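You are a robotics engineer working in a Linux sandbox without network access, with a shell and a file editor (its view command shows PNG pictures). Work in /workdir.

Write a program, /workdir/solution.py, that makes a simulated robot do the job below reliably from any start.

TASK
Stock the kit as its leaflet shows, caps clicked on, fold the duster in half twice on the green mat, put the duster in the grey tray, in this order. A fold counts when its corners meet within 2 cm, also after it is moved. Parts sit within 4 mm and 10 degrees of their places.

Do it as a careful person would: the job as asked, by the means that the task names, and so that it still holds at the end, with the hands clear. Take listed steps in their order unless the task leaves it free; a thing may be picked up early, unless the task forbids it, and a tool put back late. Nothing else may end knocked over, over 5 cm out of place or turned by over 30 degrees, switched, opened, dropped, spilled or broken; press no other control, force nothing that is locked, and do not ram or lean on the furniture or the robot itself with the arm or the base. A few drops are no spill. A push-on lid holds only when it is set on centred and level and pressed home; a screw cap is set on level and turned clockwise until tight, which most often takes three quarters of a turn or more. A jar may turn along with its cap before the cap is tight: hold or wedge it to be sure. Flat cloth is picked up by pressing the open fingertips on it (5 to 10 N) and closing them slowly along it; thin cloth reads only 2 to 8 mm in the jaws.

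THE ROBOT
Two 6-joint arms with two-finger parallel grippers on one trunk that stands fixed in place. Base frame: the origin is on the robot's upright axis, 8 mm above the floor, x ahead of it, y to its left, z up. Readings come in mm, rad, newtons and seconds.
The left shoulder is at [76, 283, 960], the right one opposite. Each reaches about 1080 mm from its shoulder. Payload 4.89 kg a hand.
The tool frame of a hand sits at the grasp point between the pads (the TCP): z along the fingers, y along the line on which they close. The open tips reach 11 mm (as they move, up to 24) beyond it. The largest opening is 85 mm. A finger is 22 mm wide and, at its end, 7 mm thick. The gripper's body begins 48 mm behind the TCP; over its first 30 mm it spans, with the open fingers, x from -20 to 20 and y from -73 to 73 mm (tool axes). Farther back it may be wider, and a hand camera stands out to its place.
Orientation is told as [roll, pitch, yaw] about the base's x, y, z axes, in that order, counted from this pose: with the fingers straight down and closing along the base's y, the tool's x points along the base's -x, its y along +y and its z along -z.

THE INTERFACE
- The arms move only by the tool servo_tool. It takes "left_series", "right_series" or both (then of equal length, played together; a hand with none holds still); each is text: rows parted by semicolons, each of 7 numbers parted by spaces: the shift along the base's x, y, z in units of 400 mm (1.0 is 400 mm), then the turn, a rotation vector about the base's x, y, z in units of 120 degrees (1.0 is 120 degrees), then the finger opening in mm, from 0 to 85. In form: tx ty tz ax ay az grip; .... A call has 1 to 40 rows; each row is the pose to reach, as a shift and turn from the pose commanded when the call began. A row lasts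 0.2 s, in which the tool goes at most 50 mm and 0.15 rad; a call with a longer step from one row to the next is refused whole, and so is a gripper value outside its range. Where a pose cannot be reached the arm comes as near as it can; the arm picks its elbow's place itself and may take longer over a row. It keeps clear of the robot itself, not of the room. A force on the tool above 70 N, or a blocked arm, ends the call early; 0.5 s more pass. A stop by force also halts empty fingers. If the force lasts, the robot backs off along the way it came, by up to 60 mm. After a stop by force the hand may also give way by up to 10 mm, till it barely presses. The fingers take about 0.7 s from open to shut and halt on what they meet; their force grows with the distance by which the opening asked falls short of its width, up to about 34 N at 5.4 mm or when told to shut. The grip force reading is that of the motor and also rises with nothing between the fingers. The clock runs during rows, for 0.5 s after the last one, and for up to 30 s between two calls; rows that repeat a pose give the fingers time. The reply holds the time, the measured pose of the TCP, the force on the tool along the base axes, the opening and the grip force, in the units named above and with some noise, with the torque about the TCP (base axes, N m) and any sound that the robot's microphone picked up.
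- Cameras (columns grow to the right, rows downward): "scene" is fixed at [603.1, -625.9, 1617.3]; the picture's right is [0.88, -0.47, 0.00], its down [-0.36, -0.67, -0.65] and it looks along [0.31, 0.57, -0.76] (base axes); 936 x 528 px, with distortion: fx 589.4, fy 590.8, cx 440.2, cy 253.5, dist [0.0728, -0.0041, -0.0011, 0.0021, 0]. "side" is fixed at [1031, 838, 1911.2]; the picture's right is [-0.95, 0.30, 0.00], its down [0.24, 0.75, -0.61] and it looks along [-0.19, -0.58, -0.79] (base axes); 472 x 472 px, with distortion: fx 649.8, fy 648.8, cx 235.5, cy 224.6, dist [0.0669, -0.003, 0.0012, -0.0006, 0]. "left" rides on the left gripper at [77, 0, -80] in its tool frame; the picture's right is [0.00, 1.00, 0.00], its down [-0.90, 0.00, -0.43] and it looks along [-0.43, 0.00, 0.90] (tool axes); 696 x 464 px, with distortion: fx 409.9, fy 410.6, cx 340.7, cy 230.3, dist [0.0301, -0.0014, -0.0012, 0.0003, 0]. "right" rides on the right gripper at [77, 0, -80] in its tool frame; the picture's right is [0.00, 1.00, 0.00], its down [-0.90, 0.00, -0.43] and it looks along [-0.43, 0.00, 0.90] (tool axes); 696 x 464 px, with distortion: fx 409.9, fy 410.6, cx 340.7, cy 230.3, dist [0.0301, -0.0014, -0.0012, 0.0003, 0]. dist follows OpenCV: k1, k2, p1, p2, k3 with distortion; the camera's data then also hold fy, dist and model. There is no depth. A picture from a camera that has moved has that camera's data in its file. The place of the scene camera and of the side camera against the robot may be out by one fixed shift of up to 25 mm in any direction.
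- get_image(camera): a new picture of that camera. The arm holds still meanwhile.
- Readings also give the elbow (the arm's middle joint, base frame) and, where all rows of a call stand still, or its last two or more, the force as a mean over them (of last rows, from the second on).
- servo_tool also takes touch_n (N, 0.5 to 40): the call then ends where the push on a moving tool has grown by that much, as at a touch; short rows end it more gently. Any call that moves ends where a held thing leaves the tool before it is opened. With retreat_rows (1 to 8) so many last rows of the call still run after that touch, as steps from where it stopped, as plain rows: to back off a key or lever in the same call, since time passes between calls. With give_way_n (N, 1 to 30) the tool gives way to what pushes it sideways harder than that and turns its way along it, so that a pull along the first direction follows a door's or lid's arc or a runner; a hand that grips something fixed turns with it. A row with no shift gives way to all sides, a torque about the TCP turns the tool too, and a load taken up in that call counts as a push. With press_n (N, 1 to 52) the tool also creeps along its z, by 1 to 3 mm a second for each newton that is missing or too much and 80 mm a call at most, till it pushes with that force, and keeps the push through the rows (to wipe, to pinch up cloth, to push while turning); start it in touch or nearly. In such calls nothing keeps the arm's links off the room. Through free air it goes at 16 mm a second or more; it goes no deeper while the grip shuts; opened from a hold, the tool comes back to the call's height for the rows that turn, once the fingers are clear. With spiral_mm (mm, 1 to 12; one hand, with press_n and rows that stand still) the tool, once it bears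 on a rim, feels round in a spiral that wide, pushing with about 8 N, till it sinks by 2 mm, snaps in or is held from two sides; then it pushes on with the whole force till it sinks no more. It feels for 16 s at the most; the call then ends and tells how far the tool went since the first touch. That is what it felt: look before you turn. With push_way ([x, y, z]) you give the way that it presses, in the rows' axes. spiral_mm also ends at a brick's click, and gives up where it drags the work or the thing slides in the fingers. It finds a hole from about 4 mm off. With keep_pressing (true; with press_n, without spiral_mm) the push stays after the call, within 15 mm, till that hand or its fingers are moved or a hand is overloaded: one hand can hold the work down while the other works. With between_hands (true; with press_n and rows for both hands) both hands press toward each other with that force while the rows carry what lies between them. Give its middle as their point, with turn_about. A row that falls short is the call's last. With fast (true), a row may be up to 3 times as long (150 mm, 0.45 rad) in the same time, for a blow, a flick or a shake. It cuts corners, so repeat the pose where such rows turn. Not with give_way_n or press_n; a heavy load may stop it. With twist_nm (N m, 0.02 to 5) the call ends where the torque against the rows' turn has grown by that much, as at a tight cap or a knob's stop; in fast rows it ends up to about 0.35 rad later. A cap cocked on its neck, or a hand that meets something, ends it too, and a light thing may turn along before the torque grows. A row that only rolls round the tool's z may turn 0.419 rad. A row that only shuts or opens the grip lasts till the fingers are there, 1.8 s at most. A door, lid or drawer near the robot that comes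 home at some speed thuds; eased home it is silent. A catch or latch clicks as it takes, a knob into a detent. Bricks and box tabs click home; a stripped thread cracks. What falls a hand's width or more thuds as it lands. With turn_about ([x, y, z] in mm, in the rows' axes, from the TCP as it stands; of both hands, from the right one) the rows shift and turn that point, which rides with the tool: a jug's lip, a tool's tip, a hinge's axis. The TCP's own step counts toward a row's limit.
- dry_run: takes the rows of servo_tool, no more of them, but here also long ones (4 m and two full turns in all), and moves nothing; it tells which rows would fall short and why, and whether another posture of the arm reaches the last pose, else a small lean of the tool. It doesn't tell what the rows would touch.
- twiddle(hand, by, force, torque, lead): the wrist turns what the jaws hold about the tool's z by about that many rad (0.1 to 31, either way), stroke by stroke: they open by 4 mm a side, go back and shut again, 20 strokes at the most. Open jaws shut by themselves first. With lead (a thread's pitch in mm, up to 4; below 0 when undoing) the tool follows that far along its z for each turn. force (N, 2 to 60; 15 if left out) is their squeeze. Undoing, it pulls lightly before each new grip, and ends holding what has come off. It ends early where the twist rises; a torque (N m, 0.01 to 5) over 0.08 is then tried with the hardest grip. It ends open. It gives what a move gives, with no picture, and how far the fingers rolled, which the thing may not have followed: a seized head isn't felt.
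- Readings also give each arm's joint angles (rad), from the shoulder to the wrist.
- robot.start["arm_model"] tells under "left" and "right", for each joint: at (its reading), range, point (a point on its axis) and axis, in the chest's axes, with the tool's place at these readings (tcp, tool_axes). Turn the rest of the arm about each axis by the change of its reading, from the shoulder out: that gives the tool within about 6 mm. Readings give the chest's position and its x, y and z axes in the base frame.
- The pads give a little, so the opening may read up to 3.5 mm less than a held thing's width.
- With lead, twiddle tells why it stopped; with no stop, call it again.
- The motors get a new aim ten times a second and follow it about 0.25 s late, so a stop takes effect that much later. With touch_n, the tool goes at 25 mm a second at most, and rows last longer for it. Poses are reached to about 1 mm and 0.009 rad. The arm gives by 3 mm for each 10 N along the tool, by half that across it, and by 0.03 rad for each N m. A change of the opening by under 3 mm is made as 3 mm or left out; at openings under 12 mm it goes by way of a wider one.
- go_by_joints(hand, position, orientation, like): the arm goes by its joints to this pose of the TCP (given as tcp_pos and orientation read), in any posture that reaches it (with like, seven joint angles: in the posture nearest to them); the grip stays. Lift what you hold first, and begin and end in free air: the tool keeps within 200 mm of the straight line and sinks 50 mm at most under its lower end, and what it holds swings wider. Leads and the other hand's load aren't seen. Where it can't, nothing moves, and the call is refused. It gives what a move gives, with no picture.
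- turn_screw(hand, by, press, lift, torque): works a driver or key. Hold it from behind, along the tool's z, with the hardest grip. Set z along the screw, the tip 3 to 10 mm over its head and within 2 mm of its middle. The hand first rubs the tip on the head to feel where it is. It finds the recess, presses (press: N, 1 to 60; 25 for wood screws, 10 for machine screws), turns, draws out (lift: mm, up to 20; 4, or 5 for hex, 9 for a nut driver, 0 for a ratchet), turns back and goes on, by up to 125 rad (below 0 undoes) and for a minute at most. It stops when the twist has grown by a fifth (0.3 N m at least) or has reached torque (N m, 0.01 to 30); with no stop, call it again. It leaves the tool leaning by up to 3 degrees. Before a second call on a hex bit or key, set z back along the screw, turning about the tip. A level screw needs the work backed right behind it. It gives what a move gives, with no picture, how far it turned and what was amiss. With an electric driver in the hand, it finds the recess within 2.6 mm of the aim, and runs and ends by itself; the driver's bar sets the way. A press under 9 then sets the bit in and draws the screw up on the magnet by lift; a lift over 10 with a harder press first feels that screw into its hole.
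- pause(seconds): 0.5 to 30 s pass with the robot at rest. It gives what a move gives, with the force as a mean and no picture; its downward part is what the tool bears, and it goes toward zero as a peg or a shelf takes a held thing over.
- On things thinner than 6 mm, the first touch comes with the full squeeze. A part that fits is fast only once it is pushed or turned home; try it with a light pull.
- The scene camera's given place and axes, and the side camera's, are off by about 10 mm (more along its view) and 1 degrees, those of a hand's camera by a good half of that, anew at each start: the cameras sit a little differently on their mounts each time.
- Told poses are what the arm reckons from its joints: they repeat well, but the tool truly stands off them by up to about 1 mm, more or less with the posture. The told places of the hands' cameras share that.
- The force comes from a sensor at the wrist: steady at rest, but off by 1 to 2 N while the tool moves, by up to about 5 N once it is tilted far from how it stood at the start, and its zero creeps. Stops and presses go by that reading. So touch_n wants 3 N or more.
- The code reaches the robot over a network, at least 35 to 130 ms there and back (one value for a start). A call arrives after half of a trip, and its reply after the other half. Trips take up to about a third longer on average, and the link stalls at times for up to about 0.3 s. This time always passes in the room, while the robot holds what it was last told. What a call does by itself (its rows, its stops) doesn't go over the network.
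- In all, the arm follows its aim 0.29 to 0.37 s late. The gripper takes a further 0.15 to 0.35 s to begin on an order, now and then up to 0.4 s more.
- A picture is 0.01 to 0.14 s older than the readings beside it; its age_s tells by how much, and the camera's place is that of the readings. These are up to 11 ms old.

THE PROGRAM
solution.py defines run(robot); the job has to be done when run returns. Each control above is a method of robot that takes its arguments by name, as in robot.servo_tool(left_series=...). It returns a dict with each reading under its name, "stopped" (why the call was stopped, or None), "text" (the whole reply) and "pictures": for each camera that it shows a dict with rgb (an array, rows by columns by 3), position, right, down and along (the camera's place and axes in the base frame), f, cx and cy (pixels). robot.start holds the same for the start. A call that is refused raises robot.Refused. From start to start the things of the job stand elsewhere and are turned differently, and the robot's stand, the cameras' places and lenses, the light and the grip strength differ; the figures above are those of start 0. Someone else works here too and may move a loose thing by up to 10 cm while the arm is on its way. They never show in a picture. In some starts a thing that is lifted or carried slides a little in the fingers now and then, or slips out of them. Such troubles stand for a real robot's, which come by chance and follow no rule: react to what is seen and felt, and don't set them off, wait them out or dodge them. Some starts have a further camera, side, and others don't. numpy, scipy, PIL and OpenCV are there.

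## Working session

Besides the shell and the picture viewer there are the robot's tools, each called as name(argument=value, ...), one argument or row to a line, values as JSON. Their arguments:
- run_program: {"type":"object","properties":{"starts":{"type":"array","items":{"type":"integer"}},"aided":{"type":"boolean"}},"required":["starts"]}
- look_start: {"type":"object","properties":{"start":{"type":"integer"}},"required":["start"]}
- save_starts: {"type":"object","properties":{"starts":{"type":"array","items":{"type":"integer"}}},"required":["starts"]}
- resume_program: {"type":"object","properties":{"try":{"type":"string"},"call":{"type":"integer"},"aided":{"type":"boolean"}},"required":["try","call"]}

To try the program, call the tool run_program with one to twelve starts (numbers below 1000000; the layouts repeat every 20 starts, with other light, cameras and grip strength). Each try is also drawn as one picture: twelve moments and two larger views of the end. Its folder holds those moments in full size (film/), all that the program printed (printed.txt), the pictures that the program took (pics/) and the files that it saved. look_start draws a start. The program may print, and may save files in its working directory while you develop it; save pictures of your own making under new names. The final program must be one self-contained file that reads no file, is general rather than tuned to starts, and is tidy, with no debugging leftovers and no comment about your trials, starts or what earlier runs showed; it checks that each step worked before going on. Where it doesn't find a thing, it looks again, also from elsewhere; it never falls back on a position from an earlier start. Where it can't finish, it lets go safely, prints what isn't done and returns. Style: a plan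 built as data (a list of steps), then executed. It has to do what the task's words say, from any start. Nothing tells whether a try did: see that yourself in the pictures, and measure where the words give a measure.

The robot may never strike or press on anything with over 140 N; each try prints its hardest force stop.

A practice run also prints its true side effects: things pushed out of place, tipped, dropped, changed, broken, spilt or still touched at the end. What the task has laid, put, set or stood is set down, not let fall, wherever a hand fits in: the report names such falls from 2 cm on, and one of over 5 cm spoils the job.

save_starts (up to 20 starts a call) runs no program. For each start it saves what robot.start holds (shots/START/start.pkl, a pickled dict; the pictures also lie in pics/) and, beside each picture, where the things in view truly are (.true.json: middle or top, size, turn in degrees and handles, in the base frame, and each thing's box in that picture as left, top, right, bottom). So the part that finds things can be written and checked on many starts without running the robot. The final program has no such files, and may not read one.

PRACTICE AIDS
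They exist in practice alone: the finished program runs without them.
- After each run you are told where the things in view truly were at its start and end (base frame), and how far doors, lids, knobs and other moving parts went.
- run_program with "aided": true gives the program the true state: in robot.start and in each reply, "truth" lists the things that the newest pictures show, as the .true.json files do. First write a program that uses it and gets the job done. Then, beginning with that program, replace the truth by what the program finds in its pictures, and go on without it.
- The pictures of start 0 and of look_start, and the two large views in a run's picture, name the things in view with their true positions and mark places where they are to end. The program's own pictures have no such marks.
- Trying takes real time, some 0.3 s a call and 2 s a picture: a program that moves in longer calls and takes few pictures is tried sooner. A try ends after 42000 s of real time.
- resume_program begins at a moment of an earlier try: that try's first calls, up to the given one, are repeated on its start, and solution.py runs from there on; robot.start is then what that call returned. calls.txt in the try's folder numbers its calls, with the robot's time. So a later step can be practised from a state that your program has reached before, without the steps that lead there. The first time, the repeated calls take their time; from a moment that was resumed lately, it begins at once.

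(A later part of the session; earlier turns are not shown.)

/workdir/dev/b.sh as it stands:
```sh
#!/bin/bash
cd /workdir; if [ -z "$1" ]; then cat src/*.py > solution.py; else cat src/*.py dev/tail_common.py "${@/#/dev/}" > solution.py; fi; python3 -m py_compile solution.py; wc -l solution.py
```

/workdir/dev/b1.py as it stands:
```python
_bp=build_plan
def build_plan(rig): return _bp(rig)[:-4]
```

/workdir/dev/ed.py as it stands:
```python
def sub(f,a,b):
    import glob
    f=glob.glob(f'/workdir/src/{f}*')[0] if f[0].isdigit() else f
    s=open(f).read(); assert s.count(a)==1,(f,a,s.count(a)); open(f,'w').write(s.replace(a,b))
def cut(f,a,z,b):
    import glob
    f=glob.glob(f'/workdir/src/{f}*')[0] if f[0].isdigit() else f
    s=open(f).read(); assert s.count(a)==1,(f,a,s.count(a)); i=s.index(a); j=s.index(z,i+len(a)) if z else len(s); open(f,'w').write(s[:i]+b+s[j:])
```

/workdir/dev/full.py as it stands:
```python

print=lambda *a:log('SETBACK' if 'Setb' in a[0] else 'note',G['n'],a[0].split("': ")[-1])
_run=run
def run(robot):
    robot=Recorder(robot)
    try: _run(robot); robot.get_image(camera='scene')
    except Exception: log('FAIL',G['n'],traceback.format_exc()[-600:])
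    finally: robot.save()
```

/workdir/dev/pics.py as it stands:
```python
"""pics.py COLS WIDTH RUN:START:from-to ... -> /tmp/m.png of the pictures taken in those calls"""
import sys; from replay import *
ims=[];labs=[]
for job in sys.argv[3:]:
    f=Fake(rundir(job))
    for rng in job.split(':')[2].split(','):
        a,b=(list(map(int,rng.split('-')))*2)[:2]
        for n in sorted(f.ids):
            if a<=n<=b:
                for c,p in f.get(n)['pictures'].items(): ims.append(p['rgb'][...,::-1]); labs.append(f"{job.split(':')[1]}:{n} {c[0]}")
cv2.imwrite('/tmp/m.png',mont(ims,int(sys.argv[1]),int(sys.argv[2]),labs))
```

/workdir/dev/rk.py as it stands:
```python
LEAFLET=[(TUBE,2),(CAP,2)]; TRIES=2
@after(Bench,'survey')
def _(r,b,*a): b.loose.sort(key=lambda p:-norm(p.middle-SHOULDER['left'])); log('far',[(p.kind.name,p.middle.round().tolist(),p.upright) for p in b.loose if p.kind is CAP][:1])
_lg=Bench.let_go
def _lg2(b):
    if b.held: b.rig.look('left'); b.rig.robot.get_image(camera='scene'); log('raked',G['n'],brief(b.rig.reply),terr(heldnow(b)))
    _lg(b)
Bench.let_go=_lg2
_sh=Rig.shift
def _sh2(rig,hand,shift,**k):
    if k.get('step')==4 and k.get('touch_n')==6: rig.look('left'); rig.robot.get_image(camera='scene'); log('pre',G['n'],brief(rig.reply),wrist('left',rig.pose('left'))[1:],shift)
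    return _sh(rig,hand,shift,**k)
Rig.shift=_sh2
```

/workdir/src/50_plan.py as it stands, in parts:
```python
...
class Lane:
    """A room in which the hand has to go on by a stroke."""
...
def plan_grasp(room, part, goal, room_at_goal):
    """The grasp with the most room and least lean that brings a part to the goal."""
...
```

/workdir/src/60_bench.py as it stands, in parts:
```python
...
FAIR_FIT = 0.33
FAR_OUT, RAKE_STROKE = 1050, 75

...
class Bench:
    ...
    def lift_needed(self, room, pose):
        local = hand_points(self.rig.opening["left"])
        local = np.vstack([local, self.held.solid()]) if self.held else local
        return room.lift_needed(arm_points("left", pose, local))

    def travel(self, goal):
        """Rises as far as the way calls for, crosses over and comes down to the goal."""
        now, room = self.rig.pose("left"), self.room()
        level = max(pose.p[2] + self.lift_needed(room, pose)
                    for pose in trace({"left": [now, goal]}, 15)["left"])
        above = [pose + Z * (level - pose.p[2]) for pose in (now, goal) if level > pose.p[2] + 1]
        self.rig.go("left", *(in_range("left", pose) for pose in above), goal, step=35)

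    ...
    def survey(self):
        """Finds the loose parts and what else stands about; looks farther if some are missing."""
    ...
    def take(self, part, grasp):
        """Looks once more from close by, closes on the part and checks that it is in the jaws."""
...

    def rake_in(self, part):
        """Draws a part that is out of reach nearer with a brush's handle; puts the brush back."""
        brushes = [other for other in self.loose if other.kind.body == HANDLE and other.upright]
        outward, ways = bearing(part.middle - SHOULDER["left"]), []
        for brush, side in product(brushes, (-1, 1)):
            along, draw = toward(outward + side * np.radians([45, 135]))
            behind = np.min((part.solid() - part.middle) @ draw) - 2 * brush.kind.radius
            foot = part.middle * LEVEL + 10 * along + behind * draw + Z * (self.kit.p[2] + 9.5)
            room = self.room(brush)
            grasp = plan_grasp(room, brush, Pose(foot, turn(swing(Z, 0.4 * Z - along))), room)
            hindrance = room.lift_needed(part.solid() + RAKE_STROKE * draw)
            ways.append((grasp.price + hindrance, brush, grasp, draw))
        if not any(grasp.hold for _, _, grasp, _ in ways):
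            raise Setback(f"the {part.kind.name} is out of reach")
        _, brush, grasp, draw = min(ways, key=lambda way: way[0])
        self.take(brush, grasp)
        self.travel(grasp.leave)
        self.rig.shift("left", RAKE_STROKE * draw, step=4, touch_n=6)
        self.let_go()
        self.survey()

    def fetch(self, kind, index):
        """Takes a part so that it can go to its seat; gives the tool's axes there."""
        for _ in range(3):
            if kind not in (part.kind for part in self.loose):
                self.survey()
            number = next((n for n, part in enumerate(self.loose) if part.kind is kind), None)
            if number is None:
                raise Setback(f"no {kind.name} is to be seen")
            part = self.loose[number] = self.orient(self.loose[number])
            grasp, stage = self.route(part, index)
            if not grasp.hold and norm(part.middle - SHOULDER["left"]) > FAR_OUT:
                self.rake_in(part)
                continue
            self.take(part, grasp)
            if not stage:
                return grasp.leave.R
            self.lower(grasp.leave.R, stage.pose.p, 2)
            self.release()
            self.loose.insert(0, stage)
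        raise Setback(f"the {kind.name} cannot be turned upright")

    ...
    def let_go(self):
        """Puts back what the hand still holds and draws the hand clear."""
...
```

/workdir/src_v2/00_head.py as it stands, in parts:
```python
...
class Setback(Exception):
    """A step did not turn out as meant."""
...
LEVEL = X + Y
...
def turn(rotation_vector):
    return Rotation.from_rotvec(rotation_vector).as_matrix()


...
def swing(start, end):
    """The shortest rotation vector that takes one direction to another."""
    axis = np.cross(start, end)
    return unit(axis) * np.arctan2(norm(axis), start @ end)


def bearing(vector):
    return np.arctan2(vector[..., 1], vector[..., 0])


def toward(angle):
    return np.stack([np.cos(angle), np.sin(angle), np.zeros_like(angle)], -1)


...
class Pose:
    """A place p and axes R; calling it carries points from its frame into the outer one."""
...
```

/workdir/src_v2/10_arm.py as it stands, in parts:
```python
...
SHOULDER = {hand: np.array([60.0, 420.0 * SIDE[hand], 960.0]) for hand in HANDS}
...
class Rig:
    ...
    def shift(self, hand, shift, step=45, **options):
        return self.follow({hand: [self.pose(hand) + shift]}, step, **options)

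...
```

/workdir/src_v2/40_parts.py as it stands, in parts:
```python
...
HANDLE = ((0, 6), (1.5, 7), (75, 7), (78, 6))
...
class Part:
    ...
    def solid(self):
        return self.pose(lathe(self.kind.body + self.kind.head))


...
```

```bash
cd /workdir; md5sum solution.py dev/clean_v2.py; diff -r src src_v2 | grep -c '^[<>]'; sed -i 's/product((25,35,45),(0.4,0.6),(-1,1))/product((24,28,32),(0.5,0.6),(1,))/; s/75\*draw/115*draw/g' /tmp/sc.py; python3 /tmp/sc.py
```

```text
c265aca2b793026c95d65ad96f9acf32  solution.py
9f09037f70f655696ad9c08c93b12620  dev/clean_v2.py
42
24 0.5 1 [('yellow', 15.2, 0.72, 806, 3, 10), ('red', 9.6, 0.72, 805, 1, 3)] hindr 15 then 10.3 0.79
24 0.6 1 [('yellow', 12.9, 0.73, 802, 3, 8), ('red', 12.8, 0.73, 802, 3, 8)] hindr 15 then 10.3 0.79
28 0.5 1 [('yellow', 16.3, 0.75, 804, 4, 10), ('red', 13.3, 0.74, 803, 3, 6)] hindr 15 then 7.7 0.7
28 0.6 1 [('yellow', 14.6, 0.74, 805, 3, 11), ('red', 12.9, 0.75, 805, 3, 7)] hindr 15 then 7.7 0.7
32 0.5 1 [('yellow', inf, 12), ('red', 27.5, 0.76, 805, 17, 6)] hindr 15 then 6.1 0.61
32 0.6 1 [('yellow', inf, 14), ('red', inf, 8)] hindr 15 then 6.1 0.61
```

```bash
cd /workdir/dev; python3 - <<'E'
from ed import *
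sub('60','FAR_OUT, RAKE_STROKE = 1050, 75','FAR_OUT, RAKE_SLANT, RAKE_STROKE = 1050, 0.45, 120')
cut('60','    def rake_in(self, part):','    def fetch(self, kind, index):','''    def rake_in(self, part):
        """Draws a part that is out of reach nearer with a brush's handle; puts the brush back."""
        brushes = [other for other in self.loose if other.kind.body == HANDLE and other.upright]
        outward, ways = bearing(part.middle - SHOULDER["left"]), []
        for brush, side in product(brushes, (-1, 1)):
            along, draw = toward(outward + side * (RAKE_SLANT + np.array([0, np.pi / 2])))
            behind = np.min((part.solid() - part.middle) @ draw) - brush.kind.radius - 5
            foot = part.middle * LEVEL + 9 * along + behind * draw + Z * (self.kit.p[2] + 9.5)
            room, stroke = self.room(brush), RAKE_STROKE * draw
            start = Pose(foot, turn(swing(Z, Z / 2 - along)))
            grasp = plan_grasp(room, brush, start, Lane(room, stroke))
            if grasp.hold:
                price = grasp.price + room.lift_needed(part.solid() + stroke)
                ways.append((price, brush, grasp, stroke))
        if not ways:
            raise Setback(f"the {part.kind.name} is out of reach")
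        _, brush, grasp, stroke = min(ways, key=lambda way: way[0])
        self.take(brush, grasp)
        self.travel(grasp.leave)
        self.rig.shift("left", stroke, step=4, touch_n=6)
        self.let_go()
        self.survey()

''')
E
grep -n "def fetch" -B3 -A22 ../src/60_bench.py; sed -i '1s/.*/LEAFLET=[(WHITE,0),(CAP,0),(SOFT,3)]; TRIES=2/' rk.py; ./b.sh c_common.py full.py b1.py rk.py
```

```text
251-        self.let_go()
252-        self.survey()
253-
254:    def fetch(self, kind, index):
255-        """Takes a part so that it can go to its seat; gives the tool's axes there."""
256-        for _ in range(3):
257-            if kind not in (part.kind for part in self.loose):
258-                self.survey()
259-            number = next((n for n, part in enumerate(self.loose) if part.kind is kind), None)
260-            if number is None:
261-                raise Setback(f"no {kind.name} is to be seen")
262-            part = self.loose[number] = self.orient(self.loose[number])
263-            grasp, stage = self.route(part, index)
264-            if not grasp.hold and norm(part.middle - SHOULDER["left"]) > FAR_OUT:
265-                self.rake_in(part)
266-                continue
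267-            self.take(part, grasp)
268-            if not stage:
269-                return grasp.leave.R
270-            self.lower(grasp.leave.R, stage.pose.p, 2)
271-            self.release()
272-            self.loose.insert(0, stage)
273-        raise Setback(f"the {kind.name} cannot be turned upright")
274-
275-    def insert(self, kind, index, depth, snug):
276-        """Brings a part to its seat, which is that deep, and works it down to within snug of it."""
1845 solution.py
```

run_program(
  starts=[4084,4164],
  aided=true,
)

```text
start 4084: the program ran to its end; ended at 301 s after 167 calls; force stops 0; side effects: none; picture: runs/087_start4084/film.png
truly, at the start (base frame, mm): contact cleaner bottle middle [959.0, 324.0, 765.0], turned -121.0 degrees; screen cleaner bottle middle [609.0, 290.0, 765.0], turned 22.0 degrees; swab tube middle [709.0, 341.0, 765.0], turned -177.0 degrees; soft brush middle [809.0, 297.0, 783.0], turned -117.0 degrees; brass brush middle [863.0, 270.0, 783.0], turned -117.0 degrees; contact pen middle [916.0, 243.0, 780.0], turned -117.0 degrees; bottle cap middle [891.0, 402.0, 734.0], turned 32.0 degrees; bottle cap middle [1132.0, 197.0, 734.0], turned 37.0 degrees; bottle cap middle [726.0, 431.0, 734.0], turned -23.0 degrees; pen cap middle [824.0, 389.0, 734.0], turned -76.0 degrees; duster middle [567.0, -215.0, 727.0], its own corners [[462.0, -7.0, 727.0], [352.0, -315.0, 726.0], [672.0, -416.0, 727.0], [771.0, -132.0, 726.0]], 96% lying open; green mat top [557.0, -222.0, 726.0], turned -122.0 degrees; grey tray top [691.0, 119.0, 729.0], turned -122.0 degrees; small microphone middle [834.0, 519.0, 740.0], turned -125.0 degrees; cleaning kit middle [719.0, 101.0, 745.0], turned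 -122.0 degrees; brush holder middle [863.0, 270.0, 739.0], turned -117.0 degrees
truly, at the end (base frame, mm): contact cleaner bottle middle [868.0, 119.0, 773.0], turned -134.0 degrees; screen cleaner bottle middle [609.0, 290.0, 765.0], turned 22.0 degrees; swab tube middle [709.0, 341.0, 765.0], turned -177.0 degrees; soft brush middle [804.0, 16.0, 785.0], turned -134.0 degrees; brass brush middle [863.0, 270.0, 783.0], turned -117.0 degrees; contact pen middle [916.0, 243.0, 780.0], turned -117.0 degrees; bottle cap middle [891.0, 402.0, 734.0], turned 32.0 degrees; bottle cap middle [868.0, 119.0, 810.0], turned -46.0 degrees; bottle cap middle [726.0, 431.0, 734.0], turned -23.0 degrees; pen cap middle [824.0, 389.0, 734.0], turned -76.0 degrees; duster middle [567.0, -215.0, 727.0], its own corners [[462.0, -7.0, 727.0], [352.0, -315.0, 726.0], [672.0, -416.0, 727.0], [771.0, -132.0, 726.0]], 96% lying open; green mat top [557.0, -222.0, 726.0], turned -122.0 degrees; grey tray top [691.0, 119.0, 729.0], turned -122.0 degrees

start 4164: the program ran to its end; ended at 282 s after 155 calls; force stops 0; side effects: none; picture: runs/087_start4164/film.png
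truly, at the start (base frame, mm): contact cleaner bottle middle [959.0, 324.0, 768.0], turned -121.0 degrees; screen cleaner bottle middle [609.0, 290.0, 768.0], turned 22.0 degrees; swab tube middle [709.0, 342.0, 768.0], turned -177.0 degrees; soft brush middle [809.0, 297.0, 786.0], turned -117.0 degrees; brass brush middle [863.0, 270.0, 786.0], turned -117.0 degrees; contact pen middle [916.0, 243.0, 783.0], turned -117.0 degrees; bottle cap middle [891.0, 402.0, 737.0], turned 32.0 degrees; bottle cap middle [1132.0, 198.0, 737.0], turned 37.0 degrees; bottle cap middle [726.0, 431.0, 737.0], turned -23.0 degrees; pen cap middle [824.0, 389.0, 737.0], turned -76.0 degrees; duster middle [567.0, -215.0, 730.0], its own corners [[462.0, -7.0, 730.0], [352.0, -315.0, 729.0], [672.0, -416.0, 729.0], [771.0, -132.0, 729.0]], 96% lying open; green mat top [557.0, -221.0, 728.0], turned -122.0 degrees; grey tray top [691.0, 119.0, 732.0], turned -122.0 degrees; small microphone middle [834.0, 519.0, 743.0], turned -125.0 degrees; brush holder middle [863.0, 270.0, 742.0], turned -117.0 degrees; cleaning kit middle [719.0, 102.0, 748.0], turned -122.0 degrees
truly, at the end (base frame, mm): contact cleaner bottle middle [868.0, 119.0, 776.0], turned -133.0 degrees; screen cleaner bottle middle [609.0, 290.0, 768.0], turned 22.0 degrees; swab tube middle [709.0, 342.0, 768.0], turned -177.0 degrees; soft brush middle [805.0, 16.0, 788.0], turned -134.0 degrees; brass brush middle [863.0, 270.0, 786.0], turned -117.0 degrees; contact pen middle [916.0, 243.0, 783.0], turned -117.0 degrees; bottle cap middle [891.0, 402.0, 737.0], turned 32.0 degrees; bottle cap middle [868.0, 119.0, 813.0], turned 29.0 degrees; bottle cap middle [726.0, 431.0, 737.0], turned -23.0 degrees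; pen cap middle [824.0, 389.0, 737.0], turned -76.0 degrees; duster middle [567.0, -215.0, 730.0], its own corners [[462.0, -7.0, 730.0], [352.0, -315.0, 729.0], [672.0, -416.0, 729.0], [771.0, -132.0, 729.0]], 96% lying open; green mat top [557.0, -221.0, 728.0], turned -122.0 degrees; grey tray top [691.0, 119.0, 732.0], turned -122.0 degrees
```

```bash
cd /workdir; for s in 4084 4164; do d=$(ls -d runs/*_start$s | tail -1); echo $d; grep -v "^cal\|track" $d/log.txt | cut -c1-200; done
```

```text
runs/087_start4084
survey 42 10 
far [('bottle cap', [1131.0, 198.0, 734.0], np.True_)]
 take 51 white bottle price 0.3 lean 0.09 0.09 [0.5 1.  0.3] tilt 0/0 31.2 24.1
  lower 58 0.2 [1.4 0.5 0.5] tilt 0/0
  bore 66 1.01 [-1.5  1.7  0.3] tilt 0/180
 take 72 red brush price 13.1 lean 0.52 0.7 [-0.8  0.8  0.1] tilt 0/0 14.1 36.9
pre 76 t=158.9 p=[1072.9, 163.6, 779.2] F=[-1.3, -2.0, -0.1] w=14.1 gf=36.5  (np.float64(805.2971844976112), np.float64(-2.349701643950766)) [-29.25 116.38   0.  ]
raked 80 t=167.4 p=[1043.5, 279.9, 779.1] F=[-1.4, -2.3, -0.5] w=14.1 gf=36.6  [0.8 1.8 2. ] tilt 63/64 yaw 107.0/-166
  lower 86 -0.1 [-1.3  1.3  0.2] tilt 0/0
survey 106 9 
far [('bottle cap', [1106.0, 308.0, 734.0], np.True_)]
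  bore 109 1.01 [-1.2  1.2  0.3] tilt 0/180
 take 118 bottle cap price 10.4 lean 0.79 0.79 [-0.9  1.  -0.2] tilt 0/0 21.6 33.1
  lower 127 10.9 [1.1 2.  0.2] tilt 1/0
     ! 129 the left tool went since the first touch: [0.3, 0.6, -8.5]
     ! 129 stopped in row 6 (left hand): it sank and bears again, or is held from two sides; the commanded pose is now th
     ! 139 heard: snap
 take 152 red brush price 0.0 lean 0.0 0.0 [-1.6  0.8  0.1] tilt 0/0 14.1 29.5
  lower 158 -0.3 [-1.   1.3  0. ] tilt 1/0
note 166 The job is done.
runs/087_start4164
survey 42 10 
far [('bottle cap', [1133.0, 196.0, 736.0], np.True_)]
 take 48 white bottle price 0.3 lean 0.09 0.09 [ 1.3  0.1 -0.6] tilt 0/0 30.7 27.4
  lower 54 0.1 [ 0.8  0.  -0.7] tilt 0/0
  bore 62 1.02 [-0.4 -0.6 -0.8] tilt 0/180
 take 71 red brush price 14.8 lean 0.61 0.73 [-0.   0.3 -0.1] tilt 1/0 13.9 35.9
pre 75 t=156.8 p=[1074.0, 164.6, 780.9] F=[-1.1, 1.2, 1.8] w=13.9 gf=35.9  (np.float64(803.2395206949527), np.float64(-2.2402410124546717)) [-29.14 116.41   0.  ]
raked 79 t=165.1 p=[1045.3, 280.9, 780.6] F=[-1.1, 0.7, 1.5] w=13.9 gf=35.7  [ 0.   0.1 -0.5] tilt 63/64 yaw 111.0/-167
  lower 82 0.1 [ 0.  -0.2 -0.6] tilt 0/0
survey 102 9 
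far [('bottle cap', [1105.0, 307.0, 736.0], np.True_)]
  bore 105 1.02 [-0.5 -0.4 -0.8] tilt 0/180
 take 114 bottle cap price 8.0 lean 0.7 0.7 [ 2.2 -1.3 -0.6] tilt 0/0 22.0 34.9
  lower 120 1.4 [ 3.  -0.7 -0.4] tilt 0/0
     ! 127 heard: snap
 take 137 red brush price 0.0 lean 0.0 0.0 [-0.5 -0.3 -0.7] tilt 0/0 13.9 36.0
  lower 146 -0.3 [-0.5 -0.1 -1.1] tilt 0/0
note 154 The job is done.
```

```bash
cd /workdir/dev; rm -f /tmp/m.png; python3 pics.py 4 420 087:4084:73-80 087:4164:72-79; python3 - <<'E'
from ed import *
sub('60','cannot be turned upright','cannot be fetched')
E
./b.sh c_common.py full.py
```

```text
1830 solution.py
```

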